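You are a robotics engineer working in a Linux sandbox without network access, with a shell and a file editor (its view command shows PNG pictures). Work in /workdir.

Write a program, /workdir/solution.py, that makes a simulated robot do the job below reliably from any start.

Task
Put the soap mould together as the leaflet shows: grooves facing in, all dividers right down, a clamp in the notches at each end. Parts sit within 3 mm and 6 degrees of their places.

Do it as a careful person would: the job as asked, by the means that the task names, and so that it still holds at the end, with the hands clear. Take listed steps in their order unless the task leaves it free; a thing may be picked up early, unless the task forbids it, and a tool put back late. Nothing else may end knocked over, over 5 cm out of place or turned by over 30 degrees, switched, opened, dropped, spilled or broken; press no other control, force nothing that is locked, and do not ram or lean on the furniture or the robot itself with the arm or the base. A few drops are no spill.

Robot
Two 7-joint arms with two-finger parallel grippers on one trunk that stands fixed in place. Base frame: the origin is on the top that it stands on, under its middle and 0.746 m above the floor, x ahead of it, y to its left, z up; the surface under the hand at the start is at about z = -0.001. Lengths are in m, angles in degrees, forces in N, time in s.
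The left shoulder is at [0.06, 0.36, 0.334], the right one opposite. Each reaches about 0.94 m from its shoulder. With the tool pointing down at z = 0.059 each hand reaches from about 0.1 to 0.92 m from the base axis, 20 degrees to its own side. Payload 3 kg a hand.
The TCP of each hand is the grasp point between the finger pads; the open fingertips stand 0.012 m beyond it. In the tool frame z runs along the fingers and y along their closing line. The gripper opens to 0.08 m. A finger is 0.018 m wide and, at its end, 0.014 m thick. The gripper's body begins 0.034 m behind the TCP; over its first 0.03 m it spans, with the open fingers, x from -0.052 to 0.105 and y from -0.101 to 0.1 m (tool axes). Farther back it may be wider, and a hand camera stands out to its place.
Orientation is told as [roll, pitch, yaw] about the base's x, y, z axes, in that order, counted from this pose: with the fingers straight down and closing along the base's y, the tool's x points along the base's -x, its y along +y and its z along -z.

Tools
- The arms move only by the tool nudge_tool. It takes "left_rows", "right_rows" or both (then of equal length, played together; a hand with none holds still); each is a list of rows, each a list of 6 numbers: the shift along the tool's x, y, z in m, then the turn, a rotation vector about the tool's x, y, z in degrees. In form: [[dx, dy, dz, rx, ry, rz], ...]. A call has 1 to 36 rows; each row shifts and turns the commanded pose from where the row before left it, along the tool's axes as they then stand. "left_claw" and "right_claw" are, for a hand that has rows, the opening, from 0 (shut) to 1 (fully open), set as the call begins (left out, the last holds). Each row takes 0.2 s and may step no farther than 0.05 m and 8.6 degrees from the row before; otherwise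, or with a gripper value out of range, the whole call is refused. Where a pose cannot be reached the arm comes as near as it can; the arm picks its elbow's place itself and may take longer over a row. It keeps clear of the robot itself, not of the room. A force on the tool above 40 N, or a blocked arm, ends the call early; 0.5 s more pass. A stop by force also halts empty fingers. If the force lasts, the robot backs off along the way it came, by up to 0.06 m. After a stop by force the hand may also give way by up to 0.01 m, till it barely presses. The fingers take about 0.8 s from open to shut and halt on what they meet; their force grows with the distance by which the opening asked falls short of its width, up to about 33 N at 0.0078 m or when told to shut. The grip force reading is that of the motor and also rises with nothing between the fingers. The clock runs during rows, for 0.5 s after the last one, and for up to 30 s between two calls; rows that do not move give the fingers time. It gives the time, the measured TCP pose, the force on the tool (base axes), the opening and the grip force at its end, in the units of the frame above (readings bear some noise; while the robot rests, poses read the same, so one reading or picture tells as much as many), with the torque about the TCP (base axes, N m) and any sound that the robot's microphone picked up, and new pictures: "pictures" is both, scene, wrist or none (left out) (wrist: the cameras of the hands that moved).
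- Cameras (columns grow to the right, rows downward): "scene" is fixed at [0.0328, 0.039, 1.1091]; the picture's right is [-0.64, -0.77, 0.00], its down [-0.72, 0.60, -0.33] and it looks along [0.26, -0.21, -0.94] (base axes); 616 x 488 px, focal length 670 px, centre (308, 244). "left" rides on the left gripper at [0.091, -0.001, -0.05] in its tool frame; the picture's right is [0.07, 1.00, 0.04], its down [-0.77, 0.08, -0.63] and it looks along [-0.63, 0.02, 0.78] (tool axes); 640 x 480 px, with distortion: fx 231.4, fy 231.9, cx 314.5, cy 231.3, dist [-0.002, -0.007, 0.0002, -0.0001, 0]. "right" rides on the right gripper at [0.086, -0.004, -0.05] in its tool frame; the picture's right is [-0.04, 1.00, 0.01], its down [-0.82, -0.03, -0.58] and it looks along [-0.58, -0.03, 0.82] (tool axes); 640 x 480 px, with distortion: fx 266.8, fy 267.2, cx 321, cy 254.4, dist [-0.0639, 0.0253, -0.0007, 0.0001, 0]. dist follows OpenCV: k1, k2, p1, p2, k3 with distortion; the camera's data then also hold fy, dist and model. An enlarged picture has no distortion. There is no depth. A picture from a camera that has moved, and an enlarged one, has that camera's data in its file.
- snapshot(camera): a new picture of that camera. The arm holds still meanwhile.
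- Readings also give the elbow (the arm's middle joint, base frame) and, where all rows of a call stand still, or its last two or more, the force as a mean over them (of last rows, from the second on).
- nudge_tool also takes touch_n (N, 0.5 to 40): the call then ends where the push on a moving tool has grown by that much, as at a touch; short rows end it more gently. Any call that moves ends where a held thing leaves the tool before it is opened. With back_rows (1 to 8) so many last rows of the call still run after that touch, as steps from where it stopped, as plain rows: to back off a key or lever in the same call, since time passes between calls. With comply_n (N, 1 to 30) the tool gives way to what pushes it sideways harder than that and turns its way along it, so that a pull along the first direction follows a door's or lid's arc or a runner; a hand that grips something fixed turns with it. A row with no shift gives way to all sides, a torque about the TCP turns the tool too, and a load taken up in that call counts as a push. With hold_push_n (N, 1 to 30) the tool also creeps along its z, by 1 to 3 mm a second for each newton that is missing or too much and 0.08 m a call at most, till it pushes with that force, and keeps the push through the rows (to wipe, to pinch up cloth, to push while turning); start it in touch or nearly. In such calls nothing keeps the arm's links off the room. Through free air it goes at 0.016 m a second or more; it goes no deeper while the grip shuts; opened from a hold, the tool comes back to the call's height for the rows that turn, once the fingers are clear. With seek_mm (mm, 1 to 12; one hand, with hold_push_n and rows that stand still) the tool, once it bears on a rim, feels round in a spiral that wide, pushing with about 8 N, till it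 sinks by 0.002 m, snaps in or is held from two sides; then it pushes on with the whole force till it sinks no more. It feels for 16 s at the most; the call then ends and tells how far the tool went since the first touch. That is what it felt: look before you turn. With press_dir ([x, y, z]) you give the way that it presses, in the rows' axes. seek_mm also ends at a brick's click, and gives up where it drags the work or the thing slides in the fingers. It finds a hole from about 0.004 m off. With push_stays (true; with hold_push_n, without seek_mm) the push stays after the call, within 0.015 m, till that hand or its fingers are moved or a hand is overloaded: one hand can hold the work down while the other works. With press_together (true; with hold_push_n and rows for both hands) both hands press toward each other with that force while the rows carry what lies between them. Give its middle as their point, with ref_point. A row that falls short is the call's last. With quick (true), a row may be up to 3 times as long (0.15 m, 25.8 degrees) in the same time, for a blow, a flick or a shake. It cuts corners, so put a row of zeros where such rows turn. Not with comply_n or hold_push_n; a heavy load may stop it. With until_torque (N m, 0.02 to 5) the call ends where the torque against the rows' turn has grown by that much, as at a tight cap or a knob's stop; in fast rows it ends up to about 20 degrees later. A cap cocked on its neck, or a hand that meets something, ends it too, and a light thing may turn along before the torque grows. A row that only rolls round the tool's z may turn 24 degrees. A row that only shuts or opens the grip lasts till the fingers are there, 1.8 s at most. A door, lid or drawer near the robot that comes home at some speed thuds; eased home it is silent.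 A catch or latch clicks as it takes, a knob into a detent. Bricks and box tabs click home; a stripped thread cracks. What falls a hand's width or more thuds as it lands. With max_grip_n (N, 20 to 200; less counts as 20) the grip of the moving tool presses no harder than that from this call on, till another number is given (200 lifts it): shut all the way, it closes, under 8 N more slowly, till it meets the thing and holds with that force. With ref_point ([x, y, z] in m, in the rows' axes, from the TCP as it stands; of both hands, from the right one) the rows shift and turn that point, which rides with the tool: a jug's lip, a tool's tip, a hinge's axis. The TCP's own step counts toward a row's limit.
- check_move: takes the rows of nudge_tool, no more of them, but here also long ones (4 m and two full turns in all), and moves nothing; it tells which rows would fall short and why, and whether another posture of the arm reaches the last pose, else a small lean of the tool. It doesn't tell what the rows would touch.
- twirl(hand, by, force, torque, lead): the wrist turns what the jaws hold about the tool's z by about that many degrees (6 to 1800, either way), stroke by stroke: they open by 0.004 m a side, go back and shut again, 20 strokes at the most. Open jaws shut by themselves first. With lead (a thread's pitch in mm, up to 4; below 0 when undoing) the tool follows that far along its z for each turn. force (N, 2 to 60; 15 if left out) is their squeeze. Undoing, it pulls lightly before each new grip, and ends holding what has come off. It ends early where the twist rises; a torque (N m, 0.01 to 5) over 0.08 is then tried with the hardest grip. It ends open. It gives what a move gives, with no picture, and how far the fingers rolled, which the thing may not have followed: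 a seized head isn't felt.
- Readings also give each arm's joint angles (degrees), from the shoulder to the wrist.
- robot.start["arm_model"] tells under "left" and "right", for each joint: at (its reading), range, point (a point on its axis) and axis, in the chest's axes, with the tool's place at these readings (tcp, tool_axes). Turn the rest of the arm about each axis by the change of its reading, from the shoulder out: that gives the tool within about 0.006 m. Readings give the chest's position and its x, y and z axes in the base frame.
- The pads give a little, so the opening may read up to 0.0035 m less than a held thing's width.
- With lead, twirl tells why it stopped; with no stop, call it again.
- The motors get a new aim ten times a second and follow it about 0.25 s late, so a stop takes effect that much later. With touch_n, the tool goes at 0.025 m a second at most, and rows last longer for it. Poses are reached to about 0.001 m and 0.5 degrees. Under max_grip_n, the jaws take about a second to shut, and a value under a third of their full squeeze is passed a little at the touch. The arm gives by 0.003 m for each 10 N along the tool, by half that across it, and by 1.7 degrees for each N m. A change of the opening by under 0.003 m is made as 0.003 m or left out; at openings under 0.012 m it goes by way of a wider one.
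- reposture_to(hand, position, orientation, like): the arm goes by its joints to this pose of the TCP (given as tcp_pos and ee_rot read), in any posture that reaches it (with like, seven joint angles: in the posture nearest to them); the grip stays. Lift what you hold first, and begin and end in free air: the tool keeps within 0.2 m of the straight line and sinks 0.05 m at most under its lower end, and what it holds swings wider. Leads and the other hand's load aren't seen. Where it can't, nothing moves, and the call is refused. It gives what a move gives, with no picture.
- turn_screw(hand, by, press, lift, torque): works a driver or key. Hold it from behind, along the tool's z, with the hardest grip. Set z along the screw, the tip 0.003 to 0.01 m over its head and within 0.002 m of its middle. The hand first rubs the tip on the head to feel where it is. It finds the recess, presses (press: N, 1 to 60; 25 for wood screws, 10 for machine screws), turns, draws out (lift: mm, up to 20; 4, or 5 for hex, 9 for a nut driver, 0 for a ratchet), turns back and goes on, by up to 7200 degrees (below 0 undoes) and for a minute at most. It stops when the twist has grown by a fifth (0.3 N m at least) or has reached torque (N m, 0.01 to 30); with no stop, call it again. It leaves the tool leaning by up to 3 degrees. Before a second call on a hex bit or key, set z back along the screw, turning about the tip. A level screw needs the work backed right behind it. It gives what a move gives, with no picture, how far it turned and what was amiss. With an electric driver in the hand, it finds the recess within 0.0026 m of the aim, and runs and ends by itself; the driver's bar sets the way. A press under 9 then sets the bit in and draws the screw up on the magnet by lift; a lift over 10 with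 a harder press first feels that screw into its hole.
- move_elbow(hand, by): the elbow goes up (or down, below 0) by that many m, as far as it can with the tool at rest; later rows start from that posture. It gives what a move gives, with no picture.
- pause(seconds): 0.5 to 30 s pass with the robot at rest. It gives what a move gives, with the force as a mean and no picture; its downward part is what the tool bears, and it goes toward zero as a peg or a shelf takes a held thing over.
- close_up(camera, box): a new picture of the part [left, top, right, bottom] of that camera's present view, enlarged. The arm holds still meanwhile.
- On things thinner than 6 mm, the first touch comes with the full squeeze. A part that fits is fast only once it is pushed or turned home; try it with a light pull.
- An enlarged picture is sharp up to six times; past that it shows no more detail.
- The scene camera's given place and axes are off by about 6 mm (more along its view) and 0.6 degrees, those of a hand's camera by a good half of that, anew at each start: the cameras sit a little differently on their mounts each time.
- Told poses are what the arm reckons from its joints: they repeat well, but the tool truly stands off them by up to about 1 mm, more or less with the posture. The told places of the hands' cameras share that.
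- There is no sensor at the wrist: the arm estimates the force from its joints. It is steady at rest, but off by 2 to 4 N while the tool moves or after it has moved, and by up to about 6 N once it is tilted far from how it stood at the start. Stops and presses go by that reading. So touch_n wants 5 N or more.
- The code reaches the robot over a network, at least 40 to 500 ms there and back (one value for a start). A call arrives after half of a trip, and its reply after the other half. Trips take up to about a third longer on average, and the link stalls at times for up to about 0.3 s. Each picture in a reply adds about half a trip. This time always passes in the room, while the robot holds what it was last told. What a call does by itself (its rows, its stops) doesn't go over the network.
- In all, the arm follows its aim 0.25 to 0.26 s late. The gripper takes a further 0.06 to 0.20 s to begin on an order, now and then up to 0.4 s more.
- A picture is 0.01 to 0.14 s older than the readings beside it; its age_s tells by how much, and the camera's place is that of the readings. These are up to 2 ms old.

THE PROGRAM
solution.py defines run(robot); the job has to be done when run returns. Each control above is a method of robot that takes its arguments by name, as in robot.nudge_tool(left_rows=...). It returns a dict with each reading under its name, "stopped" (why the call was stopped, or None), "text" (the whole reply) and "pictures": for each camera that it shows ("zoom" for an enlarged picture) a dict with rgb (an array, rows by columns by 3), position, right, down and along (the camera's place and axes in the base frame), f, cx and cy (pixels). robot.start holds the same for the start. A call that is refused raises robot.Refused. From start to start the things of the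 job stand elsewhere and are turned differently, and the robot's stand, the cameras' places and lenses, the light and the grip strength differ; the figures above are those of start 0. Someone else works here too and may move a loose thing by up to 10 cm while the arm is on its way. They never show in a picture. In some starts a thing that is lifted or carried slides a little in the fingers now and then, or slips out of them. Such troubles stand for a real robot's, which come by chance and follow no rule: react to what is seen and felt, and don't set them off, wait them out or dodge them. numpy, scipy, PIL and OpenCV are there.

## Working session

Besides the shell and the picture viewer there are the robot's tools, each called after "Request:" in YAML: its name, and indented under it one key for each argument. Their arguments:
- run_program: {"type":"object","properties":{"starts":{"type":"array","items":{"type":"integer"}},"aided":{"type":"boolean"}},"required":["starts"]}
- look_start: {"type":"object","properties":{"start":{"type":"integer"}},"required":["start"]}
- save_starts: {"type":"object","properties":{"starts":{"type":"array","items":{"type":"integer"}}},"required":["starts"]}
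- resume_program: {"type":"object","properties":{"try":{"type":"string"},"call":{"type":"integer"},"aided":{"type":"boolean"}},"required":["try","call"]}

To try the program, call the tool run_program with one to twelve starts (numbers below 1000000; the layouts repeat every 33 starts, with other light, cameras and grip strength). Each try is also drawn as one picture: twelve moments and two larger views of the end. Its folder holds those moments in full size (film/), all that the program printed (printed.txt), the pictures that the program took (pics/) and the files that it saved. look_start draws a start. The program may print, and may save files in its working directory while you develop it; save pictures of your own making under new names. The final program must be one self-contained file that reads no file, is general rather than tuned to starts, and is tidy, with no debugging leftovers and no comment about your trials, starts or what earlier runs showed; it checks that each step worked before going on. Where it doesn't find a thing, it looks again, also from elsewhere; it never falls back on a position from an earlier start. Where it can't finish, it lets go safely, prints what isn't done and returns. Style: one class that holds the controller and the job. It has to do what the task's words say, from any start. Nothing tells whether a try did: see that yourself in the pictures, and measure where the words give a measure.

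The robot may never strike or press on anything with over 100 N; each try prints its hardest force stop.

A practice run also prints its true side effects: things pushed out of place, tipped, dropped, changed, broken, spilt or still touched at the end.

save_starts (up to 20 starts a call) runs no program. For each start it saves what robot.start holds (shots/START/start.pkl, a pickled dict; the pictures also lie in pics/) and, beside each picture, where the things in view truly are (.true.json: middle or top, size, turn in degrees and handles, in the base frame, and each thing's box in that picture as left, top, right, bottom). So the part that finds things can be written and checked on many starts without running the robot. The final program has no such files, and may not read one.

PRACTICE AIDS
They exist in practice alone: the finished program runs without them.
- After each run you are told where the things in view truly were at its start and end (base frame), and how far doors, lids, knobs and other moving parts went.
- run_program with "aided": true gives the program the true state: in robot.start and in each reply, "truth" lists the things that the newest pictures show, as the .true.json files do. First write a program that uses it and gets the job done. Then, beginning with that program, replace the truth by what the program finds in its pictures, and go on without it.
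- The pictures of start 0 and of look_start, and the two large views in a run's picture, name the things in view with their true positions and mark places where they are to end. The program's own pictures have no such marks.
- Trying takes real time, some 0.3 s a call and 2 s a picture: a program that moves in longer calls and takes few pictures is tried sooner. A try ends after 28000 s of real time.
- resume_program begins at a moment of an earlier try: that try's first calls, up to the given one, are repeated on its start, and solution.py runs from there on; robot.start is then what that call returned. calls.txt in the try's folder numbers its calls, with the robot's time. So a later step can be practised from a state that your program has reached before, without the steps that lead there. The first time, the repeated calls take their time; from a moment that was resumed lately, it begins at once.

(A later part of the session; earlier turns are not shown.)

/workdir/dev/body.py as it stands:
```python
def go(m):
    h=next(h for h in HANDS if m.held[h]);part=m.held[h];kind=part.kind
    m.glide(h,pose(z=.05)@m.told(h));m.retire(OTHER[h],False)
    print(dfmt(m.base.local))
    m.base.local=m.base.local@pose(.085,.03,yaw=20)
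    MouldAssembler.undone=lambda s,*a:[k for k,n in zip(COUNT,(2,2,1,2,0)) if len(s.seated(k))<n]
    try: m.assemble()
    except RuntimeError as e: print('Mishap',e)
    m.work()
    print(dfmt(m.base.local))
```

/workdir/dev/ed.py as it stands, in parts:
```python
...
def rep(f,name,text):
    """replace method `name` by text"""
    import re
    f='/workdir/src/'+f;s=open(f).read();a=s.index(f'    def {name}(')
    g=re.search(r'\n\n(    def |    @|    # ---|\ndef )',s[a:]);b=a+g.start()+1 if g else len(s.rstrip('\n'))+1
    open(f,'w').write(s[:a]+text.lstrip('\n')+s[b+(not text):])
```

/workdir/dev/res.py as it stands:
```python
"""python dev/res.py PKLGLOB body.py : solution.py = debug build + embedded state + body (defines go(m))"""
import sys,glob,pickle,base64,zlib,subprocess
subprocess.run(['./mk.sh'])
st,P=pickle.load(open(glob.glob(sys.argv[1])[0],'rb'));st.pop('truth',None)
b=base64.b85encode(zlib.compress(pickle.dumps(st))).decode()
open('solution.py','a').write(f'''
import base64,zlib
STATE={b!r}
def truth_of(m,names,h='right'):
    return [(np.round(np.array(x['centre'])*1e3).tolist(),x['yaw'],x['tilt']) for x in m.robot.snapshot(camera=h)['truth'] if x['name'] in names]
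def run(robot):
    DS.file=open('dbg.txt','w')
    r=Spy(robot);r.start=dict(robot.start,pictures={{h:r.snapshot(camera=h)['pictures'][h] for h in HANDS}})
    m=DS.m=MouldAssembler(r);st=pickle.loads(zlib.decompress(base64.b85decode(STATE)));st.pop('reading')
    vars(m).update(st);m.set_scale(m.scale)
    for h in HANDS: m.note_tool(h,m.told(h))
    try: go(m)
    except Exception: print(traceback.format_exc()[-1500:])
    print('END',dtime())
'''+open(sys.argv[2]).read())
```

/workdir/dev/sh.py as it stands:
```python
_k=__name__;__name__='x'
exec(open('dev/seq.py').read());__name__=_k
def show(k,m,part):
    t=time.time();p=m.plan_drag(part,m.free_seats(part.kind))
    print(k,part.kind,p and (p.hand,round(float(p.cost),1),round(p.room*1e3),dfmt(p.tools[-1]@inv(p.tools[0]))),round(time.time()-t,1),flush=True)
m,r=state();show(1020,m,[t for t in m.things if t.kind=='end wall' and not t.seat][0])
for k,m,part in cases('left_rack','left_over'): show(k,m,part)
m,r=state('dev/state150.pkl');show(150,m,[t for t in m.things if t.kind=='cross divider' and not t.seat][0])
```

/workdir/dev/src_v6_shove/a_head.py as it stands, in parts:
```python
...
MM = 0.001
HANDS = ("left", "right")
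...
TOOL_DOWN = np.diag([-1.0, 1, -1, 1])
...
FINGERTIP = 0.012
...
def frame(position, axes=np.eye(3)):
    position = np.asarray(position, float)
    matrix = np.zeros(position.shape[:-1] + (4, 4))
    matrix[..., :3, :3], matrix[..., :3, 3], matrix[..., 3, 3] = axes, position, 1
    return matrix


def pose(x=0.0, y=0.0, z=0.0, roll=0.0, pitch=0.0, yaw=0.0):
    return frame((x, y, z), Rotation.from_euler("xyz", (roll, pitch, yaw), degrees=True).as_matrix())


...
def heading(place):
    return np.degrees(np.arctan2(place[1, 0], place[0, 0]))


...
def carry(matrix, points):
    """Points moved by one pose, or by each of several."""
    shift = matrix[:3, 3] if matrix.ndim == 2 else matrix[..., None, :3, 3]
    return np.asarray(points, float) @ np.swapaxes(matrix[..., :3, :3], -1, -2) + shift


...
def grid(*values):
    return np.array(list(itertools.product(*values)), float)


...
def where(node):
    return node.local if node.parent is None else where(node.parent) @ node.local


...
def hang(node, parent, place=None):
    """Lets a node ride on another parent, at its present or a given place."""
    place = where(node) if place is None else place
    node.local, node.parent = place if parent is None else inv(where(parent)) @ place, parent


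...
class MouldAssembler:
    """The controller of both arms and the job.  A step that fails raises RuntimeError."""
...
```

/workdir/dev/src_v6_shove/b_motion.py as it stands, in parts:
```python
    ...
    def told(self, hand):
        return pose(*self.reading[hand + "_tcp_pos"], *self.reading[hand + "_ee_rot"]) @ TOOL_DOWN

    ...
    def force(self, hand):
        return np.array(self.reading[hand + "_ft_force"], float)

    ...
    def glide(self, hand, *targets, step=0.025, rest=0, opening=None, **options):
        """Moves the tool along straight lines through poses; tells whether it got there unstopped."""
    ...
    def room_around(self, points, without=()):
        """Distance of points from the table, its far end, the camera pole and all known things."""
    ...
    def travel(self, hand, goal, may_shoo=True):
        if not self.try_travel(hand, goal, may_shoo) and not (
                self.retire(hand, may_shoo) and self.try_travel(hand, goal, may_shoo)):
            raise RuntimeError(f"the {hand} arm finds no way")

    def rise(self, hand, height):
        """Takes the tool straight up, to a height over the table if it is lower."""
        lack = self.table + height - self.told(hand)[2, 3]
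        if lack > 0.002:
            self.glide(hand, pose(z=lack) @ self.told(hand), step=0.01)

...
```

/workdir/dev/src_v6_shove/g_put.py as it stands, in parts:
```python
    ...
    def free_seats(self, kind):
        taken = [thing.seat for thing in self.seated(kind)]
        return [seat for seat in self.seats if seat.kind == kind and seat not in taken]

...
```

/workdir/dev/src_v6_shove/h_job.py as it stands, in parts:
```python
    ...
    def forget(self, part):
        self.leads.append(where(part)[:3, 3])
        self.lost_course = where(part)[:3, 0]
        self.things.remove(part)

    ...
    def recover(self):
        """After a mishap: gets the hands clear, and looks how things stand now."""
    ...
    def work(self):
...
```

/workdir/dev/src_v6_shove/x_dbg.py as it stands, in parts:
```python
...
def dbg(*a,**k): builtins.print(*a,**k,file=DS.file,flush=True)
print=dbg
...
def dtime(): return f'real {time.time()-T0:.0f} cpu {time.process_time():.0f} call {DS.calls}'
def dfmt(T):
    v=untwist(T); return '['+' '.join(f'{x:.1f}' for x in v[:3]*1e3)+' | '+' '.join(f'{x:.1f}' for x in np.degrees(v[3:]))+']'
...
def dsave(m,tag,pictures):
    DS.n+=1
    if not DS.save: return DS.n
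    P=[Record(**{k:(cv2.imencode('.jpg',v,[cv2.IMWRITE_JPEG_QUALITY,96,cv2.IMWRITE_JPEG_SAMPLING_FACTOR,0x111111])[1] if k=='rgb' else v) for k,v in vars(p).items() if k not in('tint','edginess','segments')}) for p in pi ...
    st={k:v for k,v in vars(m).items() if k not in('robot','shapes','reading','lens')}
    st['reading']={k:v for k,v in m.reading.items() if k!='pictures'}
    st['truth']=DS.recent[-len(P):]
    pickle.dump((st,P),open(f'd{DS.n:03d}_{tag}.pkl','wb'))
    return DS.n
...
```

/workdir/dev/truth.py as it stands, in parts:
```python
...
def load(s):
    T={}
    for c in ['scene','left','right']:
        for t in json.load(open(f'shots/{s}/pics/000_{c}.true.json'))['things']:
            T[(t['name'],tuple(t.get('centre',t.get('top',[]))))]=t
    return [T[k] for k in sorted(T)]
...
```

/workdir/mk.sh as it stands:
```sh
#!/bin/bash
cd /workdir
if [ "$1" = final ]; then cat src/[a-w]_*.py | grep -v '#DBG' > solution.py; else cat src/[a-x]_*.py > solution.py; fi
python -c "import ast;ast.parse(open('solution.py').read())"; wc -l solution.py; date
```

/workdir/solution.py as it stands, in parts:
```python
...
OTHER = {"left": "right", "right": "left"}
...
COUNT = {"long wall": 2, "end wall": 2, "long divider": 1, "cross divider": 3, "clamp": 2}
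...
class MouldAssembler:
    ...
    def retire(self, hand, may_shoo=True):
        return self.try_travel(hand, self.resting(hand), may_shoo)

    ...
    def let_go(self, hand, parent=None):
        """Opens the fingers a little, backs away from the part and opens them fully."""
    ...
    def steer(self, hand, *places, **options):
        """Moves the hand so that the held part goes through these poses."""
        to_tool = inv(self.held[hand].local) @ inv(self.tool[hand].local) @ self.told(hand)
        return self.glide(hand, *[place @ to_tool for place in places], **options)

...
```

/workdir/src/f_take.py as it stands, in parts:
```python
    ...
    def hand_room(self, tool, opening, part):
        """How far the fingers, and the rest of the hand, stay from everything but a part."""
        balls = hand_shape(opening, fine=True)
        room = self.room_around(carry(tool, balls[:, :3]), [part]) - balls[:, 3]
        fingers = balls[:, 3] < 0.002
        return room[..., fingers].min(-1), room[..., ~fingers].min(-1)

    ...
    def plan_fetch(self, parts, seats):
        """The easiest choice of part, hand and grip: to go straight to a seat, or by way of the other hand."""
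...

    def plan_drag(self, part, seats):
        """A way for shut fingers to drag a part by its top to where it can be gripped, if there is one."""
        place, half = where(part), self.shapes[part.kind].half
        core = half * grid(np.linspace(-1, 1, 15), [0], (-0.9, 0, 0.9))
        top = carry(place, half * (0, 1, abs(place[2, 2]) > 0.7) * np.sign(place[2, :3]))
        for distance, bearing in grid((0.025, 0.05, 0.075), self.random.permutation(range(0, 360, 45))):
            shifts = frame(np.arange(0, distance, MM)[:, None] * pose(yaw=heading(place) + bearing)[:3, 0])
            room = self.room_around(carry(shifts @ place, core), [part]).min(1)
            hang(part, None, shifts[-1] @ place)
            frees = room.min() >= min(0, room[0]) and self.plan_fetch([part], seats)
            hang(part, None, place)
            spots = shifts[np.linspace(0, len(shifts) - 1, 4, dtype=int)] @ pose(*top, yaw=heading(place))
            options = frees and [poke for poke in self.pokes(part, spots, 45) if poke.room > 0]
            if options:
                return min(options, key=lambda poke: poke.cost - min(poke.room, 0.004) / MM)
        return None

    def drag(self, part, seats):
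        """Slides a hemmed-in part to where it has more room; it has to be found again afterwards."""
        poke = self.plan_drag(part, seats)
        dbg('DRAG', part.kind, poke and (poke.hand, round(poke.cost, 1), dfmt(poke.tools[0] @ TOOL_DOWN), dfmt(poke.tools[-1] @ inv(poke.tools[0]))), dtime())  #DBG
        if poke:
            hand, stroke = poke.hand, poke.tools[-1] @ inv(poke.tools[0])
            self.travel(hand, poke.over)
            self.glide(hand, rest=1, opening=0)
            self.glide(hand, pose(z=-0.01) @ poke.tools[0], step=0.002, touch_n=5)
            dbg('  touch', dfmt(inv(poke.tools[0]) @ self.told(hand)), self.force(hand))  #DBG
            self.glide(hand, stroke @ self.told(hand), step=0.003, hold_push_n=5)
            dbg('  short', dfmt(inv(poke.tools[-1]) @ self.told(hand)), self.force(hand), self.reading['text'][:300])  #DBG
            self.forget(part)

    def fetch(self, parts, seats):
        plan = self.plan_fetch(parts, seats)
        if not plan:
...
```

```bash
cd /workdir && grep -E "^(DRAG|  touch|  short|Mishap|FETCH|grasp|END|found [a-z ]+ 0.[6-9])" runs/048_start150/dbg.txt | sed 's/np.float64//' | cut -c1-150 | tail -n +7; python - <<'E'
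import pickle,glob,numpy as np
for f in sorted(glob.glob('/workdir/runs/048_start150/d*.pkl'))[:8]:
    st,P=pickle.load(open(f,'rb'))
    T={(t['name'],tuple(np.round(np.array(t['centre'])*1e3).astype(int).tolist()),t['yaw'],t['tilt']) for L in st['truth'] for t in L if t['centre'][1]<-.3 and t['name'] in('mould clamp','cross divider')}
    print(f[-16:],sorted(T))
E
```

```text
Mishap: no hand could take the cross divider as it lay
DRAG cross divider ('left', (14.3), '[234.2 -392.5 28.5 | -21.1 -11.9 -119.7]', '[-20.5 12.4 -0.0 | 0.0 0.0 0.0]') real 294 cpu 18 call 90
  touch [-28.3 7.7 -81.0 | -0.2 -0.1 -0.5] [2.8 0.4 0.3]
  short [-28.3 31.0 -80.6 | -0.2 0.0 -0.5] [2.2 0.3 1.8] clock: 1149.4
Mishap: no hand could take the cross divider as it lay
found cross divider 0.86 0.86 270.5 err[1.3 -0.3 -0.7 | 105.8 -3.3 4.2]
found long divider 0.75 0.79 311.5 err[-0.5 0.8 -0.8 | -0.2 0.1 0.4]
Mishap: no hand could take the cross divider as it lay
DRAG cross divider ('left', (14.3), '[234.1 -392.4 28.5 | -21.1 -11.9 -119.7]', '[-12.4 -20.5 -0.0 | 0.0 0.0 0.0]') real 437 cpu 35 call 196
  touch [-27.1 -0.3 -82.7 | 0.4 0.1 -0.1] [0.3 0.6 1.6]
  short [-5.0 -0.2 -89.7 | 0.4 0.2 -0.1] [-0.2  1.7  2.2] clock: 1312.0
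Mishap: no hand could take the cross divider as it lay
found cross divider 0.87 0.87 267.5 err[1.0 -0.1 -1.0 | 4.4 140.6 -106.5]
Mishap: no hand could take the cross divider as it lay
DRAG cross divider ('left', (14.2), '[234.3 -392.2 28.6 | -21.1 -11.9 -119.6]', '[23.3 5.8 -0.0 | -0.0 0.0 -0.0]') real 558 cpu 48 call 286
  touch [-28.4 1.7 -82.8 | 0.2 0.1 -0.4] [1.7 0.5 1.8]
  short [-28.5 1.1 -74.0 | 0.2 0.1 -0.4] [0.5 2.4 2.5] clock: 1461.3
Mishap: no hand could take the cross divider as it lay
found cross divider 0.87 0.87 264.5 err[1.3 -0.3 -0.5 | 105.9 -3.4 4.1]
Mishap: no hand could take the cross divider as it lay
END real 639 cpu 55 call 337
/d001_update.pkl [('cross divider', (231, -398, 17), 14.0, 106), ('mould clamp', (236, -538, 12), -151.0, 4), ('mould clamp', (259, -429, 18), 101.0, 0)]
/d002_update.pkl [('cross divider', (231, -396, 17), 14.0, 106), ('mould clamp', (236, -538, 12), -151.0, 4), ('mould clamp', (313, -427, 18), 102.0, 0)]
/d003_update.pkl [('cross divider', (231, -396, 17), 14.0, 106), ('mould clamp', (236, -538, 12), -151.0, 4), ('mould clamp', (313, -427, 18), 102.0, 0)]
/d004_update.pkl [('cross divider', (231, -396, 17), 14.0, 106), ('mould clamp', (236, -538, 12), -151.0, 4), ('mould clamp', (313, -427, 18), 102.0, 0)]
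/d005_update.pkl [('cross divider', (231, -396, 17), 14.0, 106), ('mould clamp', (236, -538, 12), -151.0, 4), ('mould clamp', (313, -427, 18), 102.0, 0)]
/d006_update.pkl [('cross divider', (231, -396, 17), 14.0, 106), ('mould clamp', (236, -538, 12), -151.0, 4), ('mould clamp', (313, -427, 18), 102.0, 0)]
/d007_update.pkl [('cross divider', (231, -396, 17), 14.0, 106), ('mould clamp', (236, -538, 12), -151.0, 4), ('mould clamp', (313, -427, 18), 102.0, 0)]
/d008_update.pkl [('cross divider', (231, -396, 17), 14.0, 106), ('mould clamp', (236, -538, 12), -151.0, 4), ('mould clamp', (313, -427, 18), 102.0, 0)]
```

```bash
cd /workdir && cat > /tmp/go.py <<'E'
def go(m):
    for i in range(3):
        part=[t for t in m.things if t.kind=='end wall' and not t.seat][0]
        m.drag(part,m.free_seats('end wall'))
        for h in HANDS: m.rise(h,.18)
        print(truth_of(m,['end wall','soap mould base'],'left'),truth_of(m,['end wall'],'right'))
        m.recover()
E
python dev/res.py dev/state1020.pkl /tmp/go.py
```

```text
1791 solution.py
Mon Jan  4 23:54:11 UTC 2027
```

Request:
resume_program:
  try: "044_start1020"
  call: 351
  aided: true

```text
start 1020: the program ran to its end; ended at 928 s after 124 calls; force stops 1, the hardest at 40 N; side effects: none; picture: runs/049_start1020/film.png
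truly, at the start (base frame, m): soap mould base middle [0.305, 0.041, 0.011], turned -83.0 degrees; long wall middle [0.287, 0.35, 0.026], turned 104.0 degrees; end wall middle [0.3, -0.124, 0.022], turned 6.0 degrees; mould clamp middle [0.322, -0.321, 0.015], turned 85.0 degrees; long wall middle [0.231, 0.341, 0.026], turned -84.0 degrees; end wall middle [0.304, -0.162, 0.022], turned -174.0 degrees; mould clamp middle [0.339, -0.419, 0.01], turned -168.0 degrees; long divider middle [0.327, 0.332, 0.026], turned -79.0 degrees; cross divider middle [0.307, -0.197, 0.026], turned 6.0 degrees; cross divider middle [0.311, -0.231, 0.026], turned 6.0 degrees; cross divider middle [0.314, -0.265, 0.026], turned 6.0 degrees; mould leaflet middle [0.54, 0.078, 0.124], turned -84.0 degrees; carboy pump middle [0.927, 0.083, 0.253], slid to -0.0 (shut 0.0, open 0.03); rechargeable lantern middle [0.928, -0.473, 0.22], turned -48.0 degrees
truly, at the end (base frame, m): soap mould base middle [0.304, 0.046, 0.011], turned -83.0 degrees; long wall middle [0.24, 0.039, 0.037], turned -83.0 degrees; end wall middle [0.316, -0.046, 0.041], turned 7.0 degrees; mould clamp middle [0.321, -0.316, 0.015], turned 85.0 degrees; long wall middle [0.368, 0.054, 0.037], turned 97.0 degrees; end wall middle [0.332, -0.151, 0.018], turned 178.0 degrees; mould clamp middle [0.339, -0.416, 0.01], turned -168.0 degrees; long divider middle [0.326, 0.337, 0.026], turned -79.0 degrees; cross divider middle [0.306, -0.191, 0.026], turned 6.0 degrees; cross divider middle [0.31, -0.225, 0.026], turned 6.0 degrees; cross divider middle [0.314, -0.259, 0.026], turned 6.0 degrees; mould parts board middle [0.308, 0.059, 0.002], turned -84.0 degrees; mould leaflet middle [0.54, 0.078, 0.124],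 turned -84.0 degrees
truly, parts that move: carboy pump slides from 0 (shut) to 30 (open) mm: -0 at the start, -0 to -0 on the way, -0 at the end
```

```bash
cd /workdir && grep -E "^(DRAG|  touch|  short|Mishap|\[\(|END|!! [0-9])" runs/049_start1020/dbg.txt | sed 's/np.float64//' | cut -c1-170
```

```text
DRAG end wall ('left', (1.5), '[305.6 -132.6 33.8 | 0.0 0.0 86.9]', '[-17.9 -16.0 0.0 | 0.0 0.0 -0.0]') real 4 cpu 1 call 2
  touch [0.1 -0.7 -0.9 | 0.2 -0.1 0.2] [-1.  -0.4 -1.6]
  short [0.2 -1.9 -0.9 | 0.2 0.0 0.1] [3.1 3.7 4.8] clock: 669.4
[([304.0, 46.0, 11.0], -83.0, 0), ([316.0, -46.0, 41.0], 7.0, 0), ([291.0, -148.0, 18.0], 178.0, 90)] [([316.0, -46.0, 41.0], 7.0, 0), ([291.0, -148.0, 18.0], 178.0, 90)]
DRAG end wall ('left', (0.0), '[290.8 -147.5 34.0 | 0.0 0.0 132.6]', '[24.0 -1.0 0.0 | 0.0 0.0 -0.0]') real 87 cpu 6 call 45
  touch [0.2 -0.1 -0.6 | -0.1 -0.1 -0.1] [-0.7  1.3  0.3]
  short [0.7 0.8 -0.7 | -0.1 -0.1 -0.1] [-5.4 -0.4  5.3] clock: 764.1
[([304.0, 46.0, 11.0], -83.0, 0), ([316.0, -46.0, 41.0], 7.0, 0), ([312.0, -150.0, 18.0], 178.0, 90)] [([316.0, -46.0, 41.0], 7.0, 0), ([312.0, -150.0, 18.0], 178.0, 90)]
DRAG end wall ('left', (0.0), '[311.8 -149.3 33.9 | 0.0 0.0 177.7]', '[24.0 -1.0 0.0 | 0.0 0.0 -0.0]') real 165 cpu 10 call 86
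  touch [0.7 0.2 -0.7 | 0.0 -0.1 0.1] [-1.  -0.7 -0.5]
  short [-0.8 0.6 -0.8 | 0.0 -0.1 0.1] [-7.5  1.5  6.5] clock: 857.2
[([304.0, 46.0, 11.0], -83.0, 0), ([316.0, -46.0, 41.0], 7.0, 0), ([332.0, -151.0, 18.0], 178.0, 90)] [([316.0, -46.0, 41.0], 7.0, 0), ([332.0, -151.0, 18.0], 178.0, 90)]
END real 236 cpu 14 call 124
```

```bash
cd /workdir && python - <<'E'
exec(open('dev/ed.py').read())
rep('f_take.py','pokes','''
    def pokes(self, part, spots):
        """Ways for shut fingers to come down on the first of some spots, and to go on through the others."""
        for hand, yaw, tilt in itertools.product(HANDS, range(0, 360, 45), (0, -20, 20)):
            tools = np.array(spots) @ pose(yaw=yaw, pitch=tilt) @ pose(z=FINGERTIP) @ TOOL_DOWN
            fingers, rest = self.hand_room(tools, 0, part)
            reach = rest.min() > 0.008 and self.reach(hand, tools[0], 0.08)
            if reach:
                yield Record(cost=reach.cost + abs(tilt) / 4, hand=hand, tools=tools, over=reach.high,
                             room=fingers.min())
''')
rep('f_take.py','plan_drag','''
    def plan_drag(self, part, seats):
        """A way for shut fingers to drag a part by its top to where it can be gripped, if there is one."""
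        place, half = where(part), self.shapes[part.kind].half
        core = half * grid(np.linspace(-1, 1, 15), [0], (-0.9, 0, 0.9))
        tops = carry(place, np.copysign(half, place[2, :3]) * grid((0, -0.5, 0.5), [1], [abs(place[2, 2]) > 0.7]))
        for distance, bearing in grid((0.03, 0.05, 0.075), self.random.permutation(range(0, 360, 45))):
            shifts = frame(np.linspace(0, distance, 46)[:, None] * pose(yaw=heading(place) + bearing)[:3, 0])
            room = self.room_around(carry(shifts @ place, core), [part]).min(1)
            hang(part, None, shifts[-1] @ place)
            frees = room.min() >= min(0, room[0]) and self.plan_fetch([part], seats)
            hang(part, None, place)
            options = frees and [(poke.cost - min(poke.room / MM, 4) + 3 * (i > 0) + 2 * self.random.random(), poke)
                                 for i, top in enumerate(tops)
                                 for poke in self.pokes(part, shifts[::15] @ pose(*top, yaw=heading(place)))
                                 if poke.room > 0]
            if options:
                return min(options, key=lambda option: option[0])[1]
        return None
''')
rep('f_take.py','drag','''
    def drag(self, part, seats):
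        """Slides a hemmed-in part to where it has more room; it has to be found again afterwards."""
        poke = self.plan_drag(part, seats)
        dbg('DRAG', part.kind, poke and (poke.hand, round(poke.cost, 1), dfmt(poke.tools[0] @ TOOL_DOWN), dfmt(poke.tools[-1] @ inv(poke.tools[0]))), dtime())  #DBG
        if poke:
            hand, tool = poke.hand, poke.tools[0]
            self.travel(hand, poke.over)
            self.glide(hand, rest=1, opening=0)
            if self.glide(hand, pose(z=0.018) @ tool, touch_n=7):
                self.glide(hand, pose(z=-0.01) @ tool, step=0.001, touch_n=5)
                dbg('  touch', dfmt(inv(tool) @ self.told(hand)), self.force(hand), self.reading['stopped'])  #DBG
                self.glide(hand, poke.tools[-1] @ inv(tool) @ self.told(hand), step=0.003, hold_push_n=5)
                dbg('  short', dfmt(inv(poke.tools[-1]) @ self.told(hand)), self.force(hand))  #DBG
            self.forget(part)
''')
E
cat > /tmp/go.py <<'E'
MOST_MISHAPS=12
def go(m):
    u=MouldAssembler.undone;MouldAssembler.undone=lambda *a:[k for k in u(*a) if k=='cross divider']
    for t in m.things: t.failures=1
    m.work()
E
python dev/res.py dev/state150.pkl /tmp/go.py; export OPENBLAS_NUM_THREADS=1; python dev/sh.py | grep -c None; sed -n '/def follow/,/def resting/p' src/b_motion.py
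```

```text
1794 solution.py
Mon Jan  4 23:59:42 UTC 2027
1
    def follow(self, hand, way, halvings=3):
        """Takes the arm through postures and tells whether it arrived.

        A leg that is refused is halved, and at last taken by rows.
        """
        for joints in way:
            (tool,), (centres,), _ = arm_shape(hand, joints)
            angles = Rotation.from_matrix((tool @ TOOL_DOWN)[:3, :3]).as_euler("xyz", degrees=True)
            try:
                self.reading = self.robot.reposture_to(hand=hand, position=tool[:3, 3].tolist(),
                                                       orientation=angles.tolist(), like=joints.tolist())
                self.note_tool(hand, self.told(hand))
                self.check_load(hand)
            except self.robot.Refused:
                if halvings:
                    self.follow(hand, [(self.joints(hand) + joints) / 2, joints], halvings - 1)
                else:
                    self.glide(hand, tool)
            if self.reading["stopped"]:
                raise RuntimeError(f"the {hand} arm has met something")
            distance, angle = gap(self.told(hand), tool)
            if distance > 0.01 or angle > 5 or abs(arm_shape(hand, self.joints(hand))[1] - centres).max() > 0.08:
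                return False
        return True

    def resting(self, hand):
```

Request:
resume_program:
  try: "047_start150"
  call: 640
  aided: true

```text
start 150: the program ran to its end; ended at 1152 s after 141 calls; force stops 0; side effects: none; picture: runs/050_start150/film.png
truly, at the start (base frame, m): soap mould base middle [0.262, -0.075, 0.014], turned -91.0 degrees; long wall middle [0.278, 0.239, 0.028], turned 89.0 degrees; end wall middle [0.241, -0.241, 0.024], turned 0.0 degrees; mould clamp middle [0.259, -0.429, 0.018], turned 101.0 degrees; end wall middle [0.24, -0.28, 0.024], turned 179.0 degrees; mould clamp middle [0.236, -0.537, 0.012], turned -151.0 degrees; long divider middle [0.333, 0.228, 0.029], turned -91.0 degrees; cross divider middle [0.24, -0.316, 0.029], turned -1.0 degrees; cross divider middle [0.239, -0.351, 0.029], turned -1.0 degrees; cross divider middle [0.239, -0.386, 0.029], turned -1.0 degrees; mould leaflet middle [0.505, -0.066, 0.126], turned -91.0 degrees; carboy pump middle [0.892, -0.113, 0.255], slid to -0.0 (shut 0.0, open 0.03); mould parts board middle [0.273, -0.062, 0.005], turned -91.0 degrees
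truly, at the end (base frame, m): soap mould base middle [0.262, -0.075, 0.014], turned -91.0 degrees; long wall middle [0.327, -0.076, 0.04], turned 89.0 degrees; end wall middle [0.239, -0.241, 0.024], turned -1.0 degrees; mould clamp middle [0.259, -0.429, 0.018], turned 101.0 degrees; long wall middle [0.196, -0.073, 0.04], turned -91.0 degrees; end wall middle [0.264, 0.02, 0.044], turned 179.0 degrees; mould clamp middle [0.236, -0.538, 0.012], turned -151.0 degrees; long divider middle [0.261, -0.075, 0.049], turned -92.0 degrees; cross divider middle [0.262, -0.029, 0.049], turned -1.0 degrees; cross divider middle [0.26, -0.121, 0.049], turned 179.0 degrees; cross divider middle [0.261, -0.074, 0.049], turned 179.0 degrees
truly, parts that move: carboy pump slides from 0 (shut) to 30 (open) mm: -0 at the start, -0 to -0 on the way, -0 at the end
```

```bash
cd /workdir && grep -E "^(DRAG|  touch|  short|Mishap|FETCH|grasp|END|SEAT|HAND|!! [0-9]|found [a-z ]+ 0.[6-9])" runs/050_start150/dbg.txt | sed 's/np.float64//' | cut -c1-170; grep -c REFUSED runs/050_start150/dbg.txt
```

```text
DRAG cross divider ('left', (12.8), '[266.2 -388.7 30.1 | -28.9 -3.4 -164.1]', '[-7.0 29.2 -0.0 | 0.0 -0.0 -0.0]') real 28 cpu 5 call 17
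  touch [-1.7 0.1 -3.4 | -0.2 0.0 -0.4] [2.9 1.2 2.1] stopped in row 19 (left hand): the force on the tool changed by as much as was asked; the commanded pose now lies on
  short [-2.1 1.4 -3.0 | -0.3 0.1 -0.3] [ 1.4 -2.3  5.3]
Mishap: no hand could take the cross divider as it lay
found cross divider 0.9 0.9 265.5 err[1.1 0.2 -0.6 | 89.7 -0.4 -0.1]
FETCH cross divider left 36.3 clock 1034.4 real 108 cpu 13 call 58
grasp 4 left cross divider 0.94 49.0 [-1.2 1.0 0.2 | 0.6 0.1 -0.4]
HANDOVER cross divider left [[27.0, -12.0, -4.0, 136.0, 44.0, 70.0, -147.0], [31.0, -13.0, -11.0, 136.0, 65.0, 82.0, -7.0]] real 134 cpu 15 call 69
grasp 5 right cross divider 0.69 79.5 [0.1 1.0 0.7 | -0.3 0.1 0.0]
SEAT True [[0.2, -0.4, -0.0], [0.2, 0.1, 0.1]]
END real 283 cpu 23 call 141
0
```

```bash
cd /workdir && cat > dev/topple.py <<'E'

MOST_MISHAPS=22
_fetch=MouldAssembler.fetch;DS.done=set();DS.save=False
def fetch(m,parts,seats):
    try: _fetch(m,parts,seats)
    except RuntimeError:
        DS.save=True;dsave(m,f'state{DS.calls}',[]);DS.save=False;raise
    h=next(h for h in HANDS if m.held[h]);part=m.held[h];kind=part.kind
    rng=np.random.default_rng(int(m.scale*1e7)+len(DS.done))
    if kind in DS.done or len(parts)>1+rng.integers(COUNT[kind]): return
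    DS.done.add(kind);m.retire(OTHER[h],False)
    H=pose(*part.home[:3,3],yaw=heading(part.home))
    G=H@pose(rng.normal()*.008,rng.normal()*.01,rng.uniform(.05,.08),roll=rng.normal()*14,pitch=rng.normal()*5,yaw=rng.normal()*5)@inv(H)@part.home
    m.steer(h,G,step=.004,touch_n=7)
    m.let_go(h);m.forget(part)
    raise RuntimeError('TOPPLED '+kind)
MouldAssembler.fetch=fetch
E
sed -i "s/st\['truth'\]=DS.recent\[-len(P):\]/st['truth']=DS.recent[-max(1,len(P)):]/" src/x_dbg.py
./mk.sh && cat dev/topple.py >> solution.py
cat > dev/tsum.sh <<'E'
for d in runs/$1_*; do echo "== $d"; grep -E "^(Mishap|DRAG|END|PRESS|!! [0-9]+ \w+ stopped|  File|\w*Error)" $d/dbg.txt | sed "s/np.float64//; s/real.*call/call/; s/^Mishap: //; s/ | [-0-9. ]*\]/]/g" | cut -c1-130 | uniq -c | sed 's/^ *1 //' | tr '\n' ';'; echo; done
E
```

```text
1794 solution.py
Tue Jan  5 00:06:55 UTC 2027
```

Request:
run_program:
  starts: [165,168,173,178,185,190]
  aided: true

```text
start 165: the program ran to its end; ended at 1494 s after 895 calls; force stops 1, the hardest at 50 N; side effects: none; picture: runs/051_start165/film.png
truly, at the start (base frame, m): soap mould base middle [0.3, -0.083, 0.019], turned 0.0 degrees; long wall middle [0.347, 0.216, 0.035], turned 87.0 degrees; end wall middle [0.29, -0.265, 0.031], turned -3.0 degrees; mould clamp middle [0.264, -0.463, 0.024], turned 103.0 degrees; long wall middle [0.299, 0.219, 0.035], turned -93.0 degrees; end wall middle [0.287, -0.304, 0.031], turned 177.0 degrees; mould clamp middle [0.232, -0.551, 0.018], turned -64.0 degrees; long divider middle [0.402, 0.203, 0.036], turned -93.0 degrees; cross divider middle [0.285, -0.34, 0.036], turned -3.0 degrees; cross divider middle [0.283, -0.375, 0.036], turned -3.0 degrees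; cross divider middle [0.281, -0.41, 0.036], turned -3.0 degrees; mould leaflet middle [0.561, -0.1, 0.132], turned -93.0 degrees; mould parts board middle [0.33, -0.086, 0.011], turned -93.0 degrees; carboy pump middle [0.936, -0.172, 0.261], slid to -0.0 (shut 0.0, open 0.03)
truly, at the end (base frame, m): soap mould base middle [0.3, -0.083, 0.019], turned 0.0 degrees; long wall middle [0.299, -0.017, 0.045], turned -180.0 degrees; end wall middle [0.204, -0.082, 0.048], turned -90.0 degrees; mould clamp middle [0.414, -0.083, 0.063], turned -180.0 degrees; long wall middle [0.299, -0.148, 0.045], turned 0.0 degrees; end wall middle [0.395, -0.082, 0.05], turned 90.0 degrees; mould clamp middle [0.184, -0.082, 0.061], turned 180.0 degrees; long divider middle [0.299, -0.082, 0.054], turned -180.0 degrees; cross divider middle [0.299, -0.082, 0.054], turned 90.0 degrees; cross divider middle [0.345, -0.082, 0.054], turned -90.0 degrees; cross divider middle [0.253, -0.082, 0.054], turned 90.0 degrees
truly, parts that move: carboy pump slides from 0 (shut) to 30 (open) mm: -0 at the start, -0 to -0 on the way, -0 at the end; lantern button slides from 0 (shut) to 5 (open) mm: -0 at the start, -0 to -0 on the way, -0 at the end; emergency lamp crank turns from 0 (shut) to 360 (open) degrees: 0 at the start, 0 to 0 on the way, 0 at the end

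start 168: the program ran to its end; ended at 1372 s after 856 calls; force stops 4, the hardest at 48 N; side effects: none; picture: runs/051_start168/film.png
truly, at the start (base frame, m): soap mould base middle [0.34, 0.16, 0.014], turned -98.0 degrees; long wall middle [0.412, 0.44, 0.028], turned 79.0 degrees; end wall middle [0.29, -0.025, 0.024], turned -11.0 degrees; mould clamp middle [0.271, -0.215, 0.017], turned 74.0 degrees; long wall middle [0.365, 0.45, 0.028], turned -101.0 degrees; end wall middle [0.282, -0.063, 0.024], turned 169.0 degrees; long divider middle [0.465, 0.42, 0.029], turned -101.0 degrees; cross divider middle [0.275, -0.098, 0.029], turned -11.0 degrees; cross divider middle [0.268, -0.133, 0.029], turned -11.0 degrees; cross divider middle [0.262, -0.167, 0.029], turned -11.0 degrees; mould leaflet middle [0.581, 0.1, 0.126], turned -101.0 degrees; carboy pump middle [0.966, -0.028, 0.255], slid to -0.0 (shut 0.0, open 0.03); lantern button middle [0.744, -0.444, 0.159], slid to -0.0 (shut 0.0, open 0.005); rechargeable lantern middle [0.785, -0.483, 0.229], turned -133.0 degrees; mould parts board middle [0.354, 0.145, 0.004], turned -101.0 degrees
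truly, at the end (base frame, m): soap mould base middle [0.34, 0.16, 0.014], turned -98.0 degrees; long wall middle [0.432, 0.436, 0.019], turned 79.0 degrees; end wall middle [0.29, -0.025, 0.024], turned -11.0 degrees; mould clamp middle [0.271, -0.215, 0.017], turned 74.0 degrees; long wall middle [0.405, 0.15, 0.04], turned 82.0 degrees; end wall middle [0.282, -0.063, 0.024], turned 169.0 degrees; mould clamp middle [0.21, -0.242, 0.012], turned -116.0 degrees; long divider middle [0.458, 0.392, 0.029], turned -101.0 degrees; cross divider middle [0.275, -0.098, 0.029], turned -11.0 degrees; cross divider middle [0.268, -0.133, 0.029], turned -11.0 degrees; cross divider middle [0.262, -0.167, 0.029], turned -11.0 degrees; emergency lamp crank middle [0.722, -0.703, 0.181], turned to 0.0 degrees (shut 0.0, open 360.0)
truly, parts that move: carboy pump slides from 0 (shut) to 30 (open) mm: -0 at the start, -0 to -0 on the way, -0 at the end; lantern button slides from 0 (shut) to 5 (open) mm: -0 at the start, -0 to -0 on the way, -0 at the end; emergency lamp crank turns from 0 (shut) to 360 (open) degrees: 0 at the start, 0 to 0 on the way, 0 at the end

start 173: the program ran to its end; ended at 1695 s after 1028 calls; force stops 0; side effects: none; picture: runs/051_start173/film.png
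truly, at the start (base frame, m): soap mould base middle [0.292, -0.068, 0.013], turned -93.0 degrees; long wall middle [0.327, 0.238, 0.027], turned 87.0 degrees; end wall middle [0.274, -0.25, 0.024], turned -3.0 degrees; mould clamp middle [0.194, -0.453, 0.011], turned -83.0 degrees; long wall middle [0.277, 0.24, 0.027], turned -93.0 degrees; end wall middle [0.272, -0.29, 0.024], turned 177.0 degrees; mould clamp middle [0.235, -0.536, 0.006], turned -82.0 degrees; long divider middle [0.382, 0.225, 0.028], turned -93.0 degrees; cross divider middle [0.27, -0.327, 0.028], turned -3.0 degrees; cross divider middle [0.269, -0.362, 0.028], turned -3.0 degrees; cross divider middle [0.267, -0.398, 0.028], turned -3.0 degrees; mould leaflet middle [0.544, -0.08, 0.124], turned -93.0 degrees; carboy pump middle [0.918, -0.162, 0.254], slid to -0.0 (shut 0.0, open 0.03)
truly, at the end (base frame, m): soap mould base middle [0.292, -0.068, 0.013], turned -93.0 degrees; long wall middle [0.36, -0.072, 0.039], turned 87.0 degrees; end wall middle [0.288, -0.165, 0.043], turned -3.0 degrees; mould clamp middle [0.287, -0.186, 0.056], turned -93.0 degrees; long wall middle [0.226, -0.066, 0.039], turned -93.0 degrees; end wall middle [0.297, 0.028, 0.043], turned 177.0 degrees; mould clamp middle [0.298, 0.047, 0.056], turned 87.0 degrees; long divider middle [0.293, -0.069, 0.048], turned -93.0 degrees; cross divider middle [0.293, -0.069, 0.048], turned 177.0 degrees; cross divider middle [0.291, -0.115, 0.048], turned -3.0 degrees; cross divider middle [0.295, -0.022, 0.048], turned -3.0 degrees
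truly, parts that move: carboy pump slides from 0 (shut) to 30 (open) mm: -0 at the start, -0 to -0 on the way, -0 at the end; lantern button slides from 0 (shut) to 5 (open) mm: -0 at the start, -0 to -0 on the way, -0 at the end

start 178: the program ran to its end; ended at 2608 s after 1450 calls; force stops 0; side effects: none; picture: runs/051_start178/film.png
truly, at the start (base frame, m): soap mould base middle [0.266, 0.016, 0.009], turned -5.0 degrees; long wall middle [0.339, 0.232, 0.024], turned 82.0 degrees; end wall middle [0.247, -0.217, 0.02], turned -8.0 degrees; mould clamp middle [0.222, -0.405, 0.014], turned 98.0 degrees; long wall middle [0.294, 0.238, 0.024], turned -98.0 degrees; end wall middle [0.241, -0.253, 0.02], turned 172.0 degrees; mould clamp middle [0.214, -0.509, 0.009], turned 131.0 degrees; long divider middle [0.39, 0.215, 0.025], turned -98.0 degrees; cross divider middle [0.237, -0.288, 0.025], turned -8.0 degrees; cross divider middle [0.232, -0.32, 0.025], turned -8.0 degrees; cross divider middle [0.227, -0.353, 0.025], turned -8.0 degrees; mould leaflet middle [0.528, -0.087, 0.124], turned -99.0 degrees; carboy pump middle [0.911, -0.187, 0.253], slid to -0.0 (shut 0.0, open 0.03); mould parts board middle [0.298, -0.052, 0.002], turned -98.0 degrees
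truly, at the end (base frame, m): soap mould base middle [0.265, 0.018, 0.009], turned -5.0 degrees; long wall middle [0.259, -0.044, 0.034], turned -5.0 degrees; end wall middle [0.355, 0.01, 0.039], turned 85.0 degrees; mould clamp middle [0.155, 0.028, 0.049], turned -5.0 degrees; long wall middle [0.27, 0.08, 0.034], turned 175.0 degrees; end wall middle [0.175, 0.026, 0.037], turned -95.0 degrees; mould clamp middle [0.373, 0.009, 0.051], turned -5.0 degrees; long divider middle [0.265, 0.018, 0.042], turned -5.0 degrees; cross divider middle [0.308, 0.014, 0.043], turned 85.0 degrees; cross divider middle [0.221, 0.022, 0.042], turned -95.0 degrees; cross divider middle [0.264, 0.018, 0.042], turned -94.0 degrees; lantern button middle [0.714, -0.704, 0.156], slid to -0.0 (shut 0.0, open 0.005); rechargeable lantern middle [0.768, -0.713, 0.223], turned -100.0 degrees
truly, parts that move: carboy pump slides from 0 (shut) to 30 (open) mm: -0 at the start, -0 to -0 on the way, -0 at the end; lantern button slides from 0 (shut) to 5 (open) mm: -0 at the start, -0 to -0 on the way, -0 at the end

start 185: the program ran to its end; ended at 2223 s after 1307 calls; force stops 0; side effects: none; picture: runs/051_start185/film.png
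truly, at the start (base frame, m): soap mould base middle [0.3, -0.026, 0.015], turned -75.0 degrees; long wall middle [0.276, 0.277, 0.03], turned 100.0 degrees; end wall middle [0.329, -0.208, 0.026], turned 10.0 degrees; mould clamp middle [0.319, -0.433, 0.014], turned -107.0 degrees; long wall middle [0.228, 0.268, 0.03], turned -80.0 degrees; end wall middle [0.336, -0.247, 0.026], turned -170.0 degrees; mould clamp middle [0.382, -0.519, 0.009], turned 82.0 degrees; long divider middle [0.34, 0.278, 0.031], turned -81.0 degrees; cross divider middle [0.342, -0.283, 0.031], turned 10.0 degrees; cross divider middle [0.348, -0.318, 0.031], turned 10.0 degrees; cross divider middle [0.354, -0.353, 0.031], turned 10.0 degrees; mould leaflet middle [0.556, 0.015, 0.127], turned -80.0 degrees; mould parts board middle [0.328, -0.024, 0.006], turned -80.0 degrees
truly, at the end (base frame, m): soap mould base middle [0.3, -0.026, 0.015], turned -75.0 degrees; long wall middle [0.364, -0.009, 0.042], turned 105.0 degrees; end wall middle [0.325, -0.119, 0.046], turned 15.0 degrees; mould clamp middle [0.33, -0.138, 0.059], turned -75.0 degrees; long wall middle [0.236, -0.044, 0.042], turned -75.0 degrees; end wall middle [0.275, 0.067, 0.046], turned -165.0 degrees; mould clamp middle [0.27, 0.086, 0.059], turned -75.0 degrees; long divider middle [0.3, -0.026, 0.051], turned -75.0 degrees; cross divider middle [0.288, 0.019, 0.051], turned -165.0 degrees; cross divider middle [0.312, -0.071, 0.051], turned -165.0 degrees; cross divider middle [0.3, -0.026, 0.051], turned 15.0 degrees

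start 190: the program ran to its end; ended at 1467 s after 1014 calls; force stops 0; side effects: none; picture: runs/051_start190/film.png
truly, at the start (base frame, m): soap mould base middle [0.321, -0.035, 0.011], turned -80.0 degrees; long wall middle [0.283, 0.286, 0.026], turned 100.0 degrees; end wall middle [0.343, -0.198, 0.022], turned 11.0 degrees; mould clamp middle [0.371, -0.396, 0.015], turned -67.0 degrees; long wall middle [0.235, 0.277, 0.026], turned -79.0 degrees; end wall middle [0.351, -0.237, 0.022], turned -169.0 degrees; mould clamp middle [0.411, -0.446, 0.01], turned 90.0 degrees; long divider middle [0.34, 0.286, 0.027], turned -79.0 degrees; cross divider middle [0.357, -0.273, 0.027], turned 11.0 degrees; cross divider middle [0.364, -0.308, 0.027], turned 11.0 degrees; cross divider middle [0.37, -0.343, 0.027], turned 11.0 degrees; mould leaflet middle [0.567, 0.028, 0.123], turned -79.0 degrees; mould parts board middle [0.339, -0.014, 0.002], turned -79.0 degrees; carboy pump middle [0.965, 0.039, 0.253], slid to -0.0 (shut 0.0, open 0.03)
truly, at the end (base frame, m): soap mould base middle [0.321, -0.035, 0.011], turned -80.0 degrees; long wall middle [0.256, -0.047, 0.038], turned -80.0 degrees; end wall middle [0.338, -0.129, 0.042], turned 10.0 degrees; mould clamp middle [0.301, 0.079, 0.055], turned 100.0 degrees; long wall middle [0.386, -0.023, 0.038], turned 100.0 degrees; end wall middle [0.304, 0.059, 0.042], turned -170.0 degrees; mould clamp middle [0.341, -0.149, 0.055], turned 101.0 degrees; long divider middle [0.321, -0.035, 0.047], turned 100.0 degrees; cross divider middle [0.33, -0.081, 0.047], turned 11.0 degrees; cross divider middle [0.321, -0.035, 0.047], turned 11.0 degrees; cross divider middle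 [0.313, 0.011, 0.047], turned 11.0 degrees
truly, parts that move: carboy pump slides from 0 (shut) to 30 (open) mm: -0 at the start, -0 to -0 on the way, -0 at the end
```

```bash
cd /workdir && bash dev/tsum.sh 051
```

```text
== runs/051_start165
TOPPLED long wall;the fingers missed the long wall;TOPPLED end wall;!! 347 nudge_tool stopped in row 5 (right hand): the force on the tool passed its limit at 50 N (the readings are from after the s;the right hand doesn't get to the end wall;TOPPLED long divider;TOPPLED cross divider;TOPPLED clamp;END call 895 OK [2. 2.];
== runs/051_start168
TOPPLED long wall;!! 169 nudge_tool stopped in row 5 (left hand): the force on the tool passed its limit at 41 N (the readings are from after the st;     11 the fingers missed the long wall;!! 547 nudge_tool stopped in row 5 (left hand): the force on the tool passed its limit at 40 N (the readings are from after the st;!! 548 nudge_tool stopped in row 3 (left hand): the force on the tool passed its limit at 48 N (the readings are from after the st;the left hand doesn't get to the long wall;!! 578 nudge_tool stopped in row 5 (left hand): the force on the tool passed its limit at 42 N (the readings are from after the st;      9 the fingers missed the long wall;END call 856 BAD [[1.0, 0.0], [131.0, 180.0], [100.0, 3.0], [286.0, 177.0], [261.0, 3.0], [222.0, 4.0], [268.0, 4.0], [314.0, 4.0];
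== runs/051_start173
TOPPLED long wall;      2 the fingers missed the long wall;TOPPLED end wall;TOPPLED long divider;!! 530 reposture_to stopped (right hand): the held thing left the tool; the commanded pose is now the measured one | ['stopped (ri;the long divider has slipped out of the fingers;TOPPLED cross divider;TOPPLED clamp;the right hand doesn't get to the clamp;END call 1028 OK [1.9 0.2];
== runs/051_start178
TOPPLED long wall;the fingers missed the long wall;TOPPLED end wall;     12 the fingers missed the end wall;TOPPLED long divider;TOPPLED cross divider;TOPPLED clamp;END call 1450 OK [1.4 2. ];
== runs/051_start185
TOPPLED long wall;the fingers missed the long wall;!! 209 nudge_tool stopped in row 5 (right hand): the held thing left the tool; the commanded pose is now the measured one | ['stop;the long wall has slipped out of the fingers;      2 the fingers missed the long wall;TOPPLED end wall;no hand could take the end wall as it lay;DRAG end wall ('left', (0.3), '[341.6 -217.4 39.4]', '[29.9 2.5 0.0]') call 509;      2 no hand could take the end wall as it lay;DRAG end wall ('left', (0.3), '[349.7 -216.7 39.5]', '[2.4 -29.9 0.0]') call 577;no hand could take the end wall as it lay;TOPPLED long divider;the fingers missed the long divider;!! 773 nudge_tool stopped in row 5 (right hand): the held thing left the tool; the commanded pose is now the measured one | ['hear;the long divider has slipped out of the fingers;the fingers missed the long divider;the cross divider is not where it was;TOPPLED cross divider;TOPPLED clamp;END call 1307 OK [1.1 0. ];
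== runs/051_start190
TOPPLED long wall;!! 175 nudge_tool stopped in row 5 (right hand): the held thing left the tool; the commanded pose is now the measured one | ['stop;the long wall has slipped out of the fingers;the fingers missed the long wall;!! 317 nudge_tool stopped in row 5 (left hand): the held thing left the tool; the commanded pose is now the measured one | ['stopp;the end wall has slipped out of the fingers;TOPPLED end wall;TOPPLED long divider;TOPPLED cross divider;no hand could take the cross divider as it lay;DRAG cross divider ('left', (2.2), '[366.7 -356.3 26.6]', '[15.0 26.0 0.0]') call 747;no hand could take the cross divider as it lay;TOPPLED clamp;END call 1014 OK [1.1 0.7];
```

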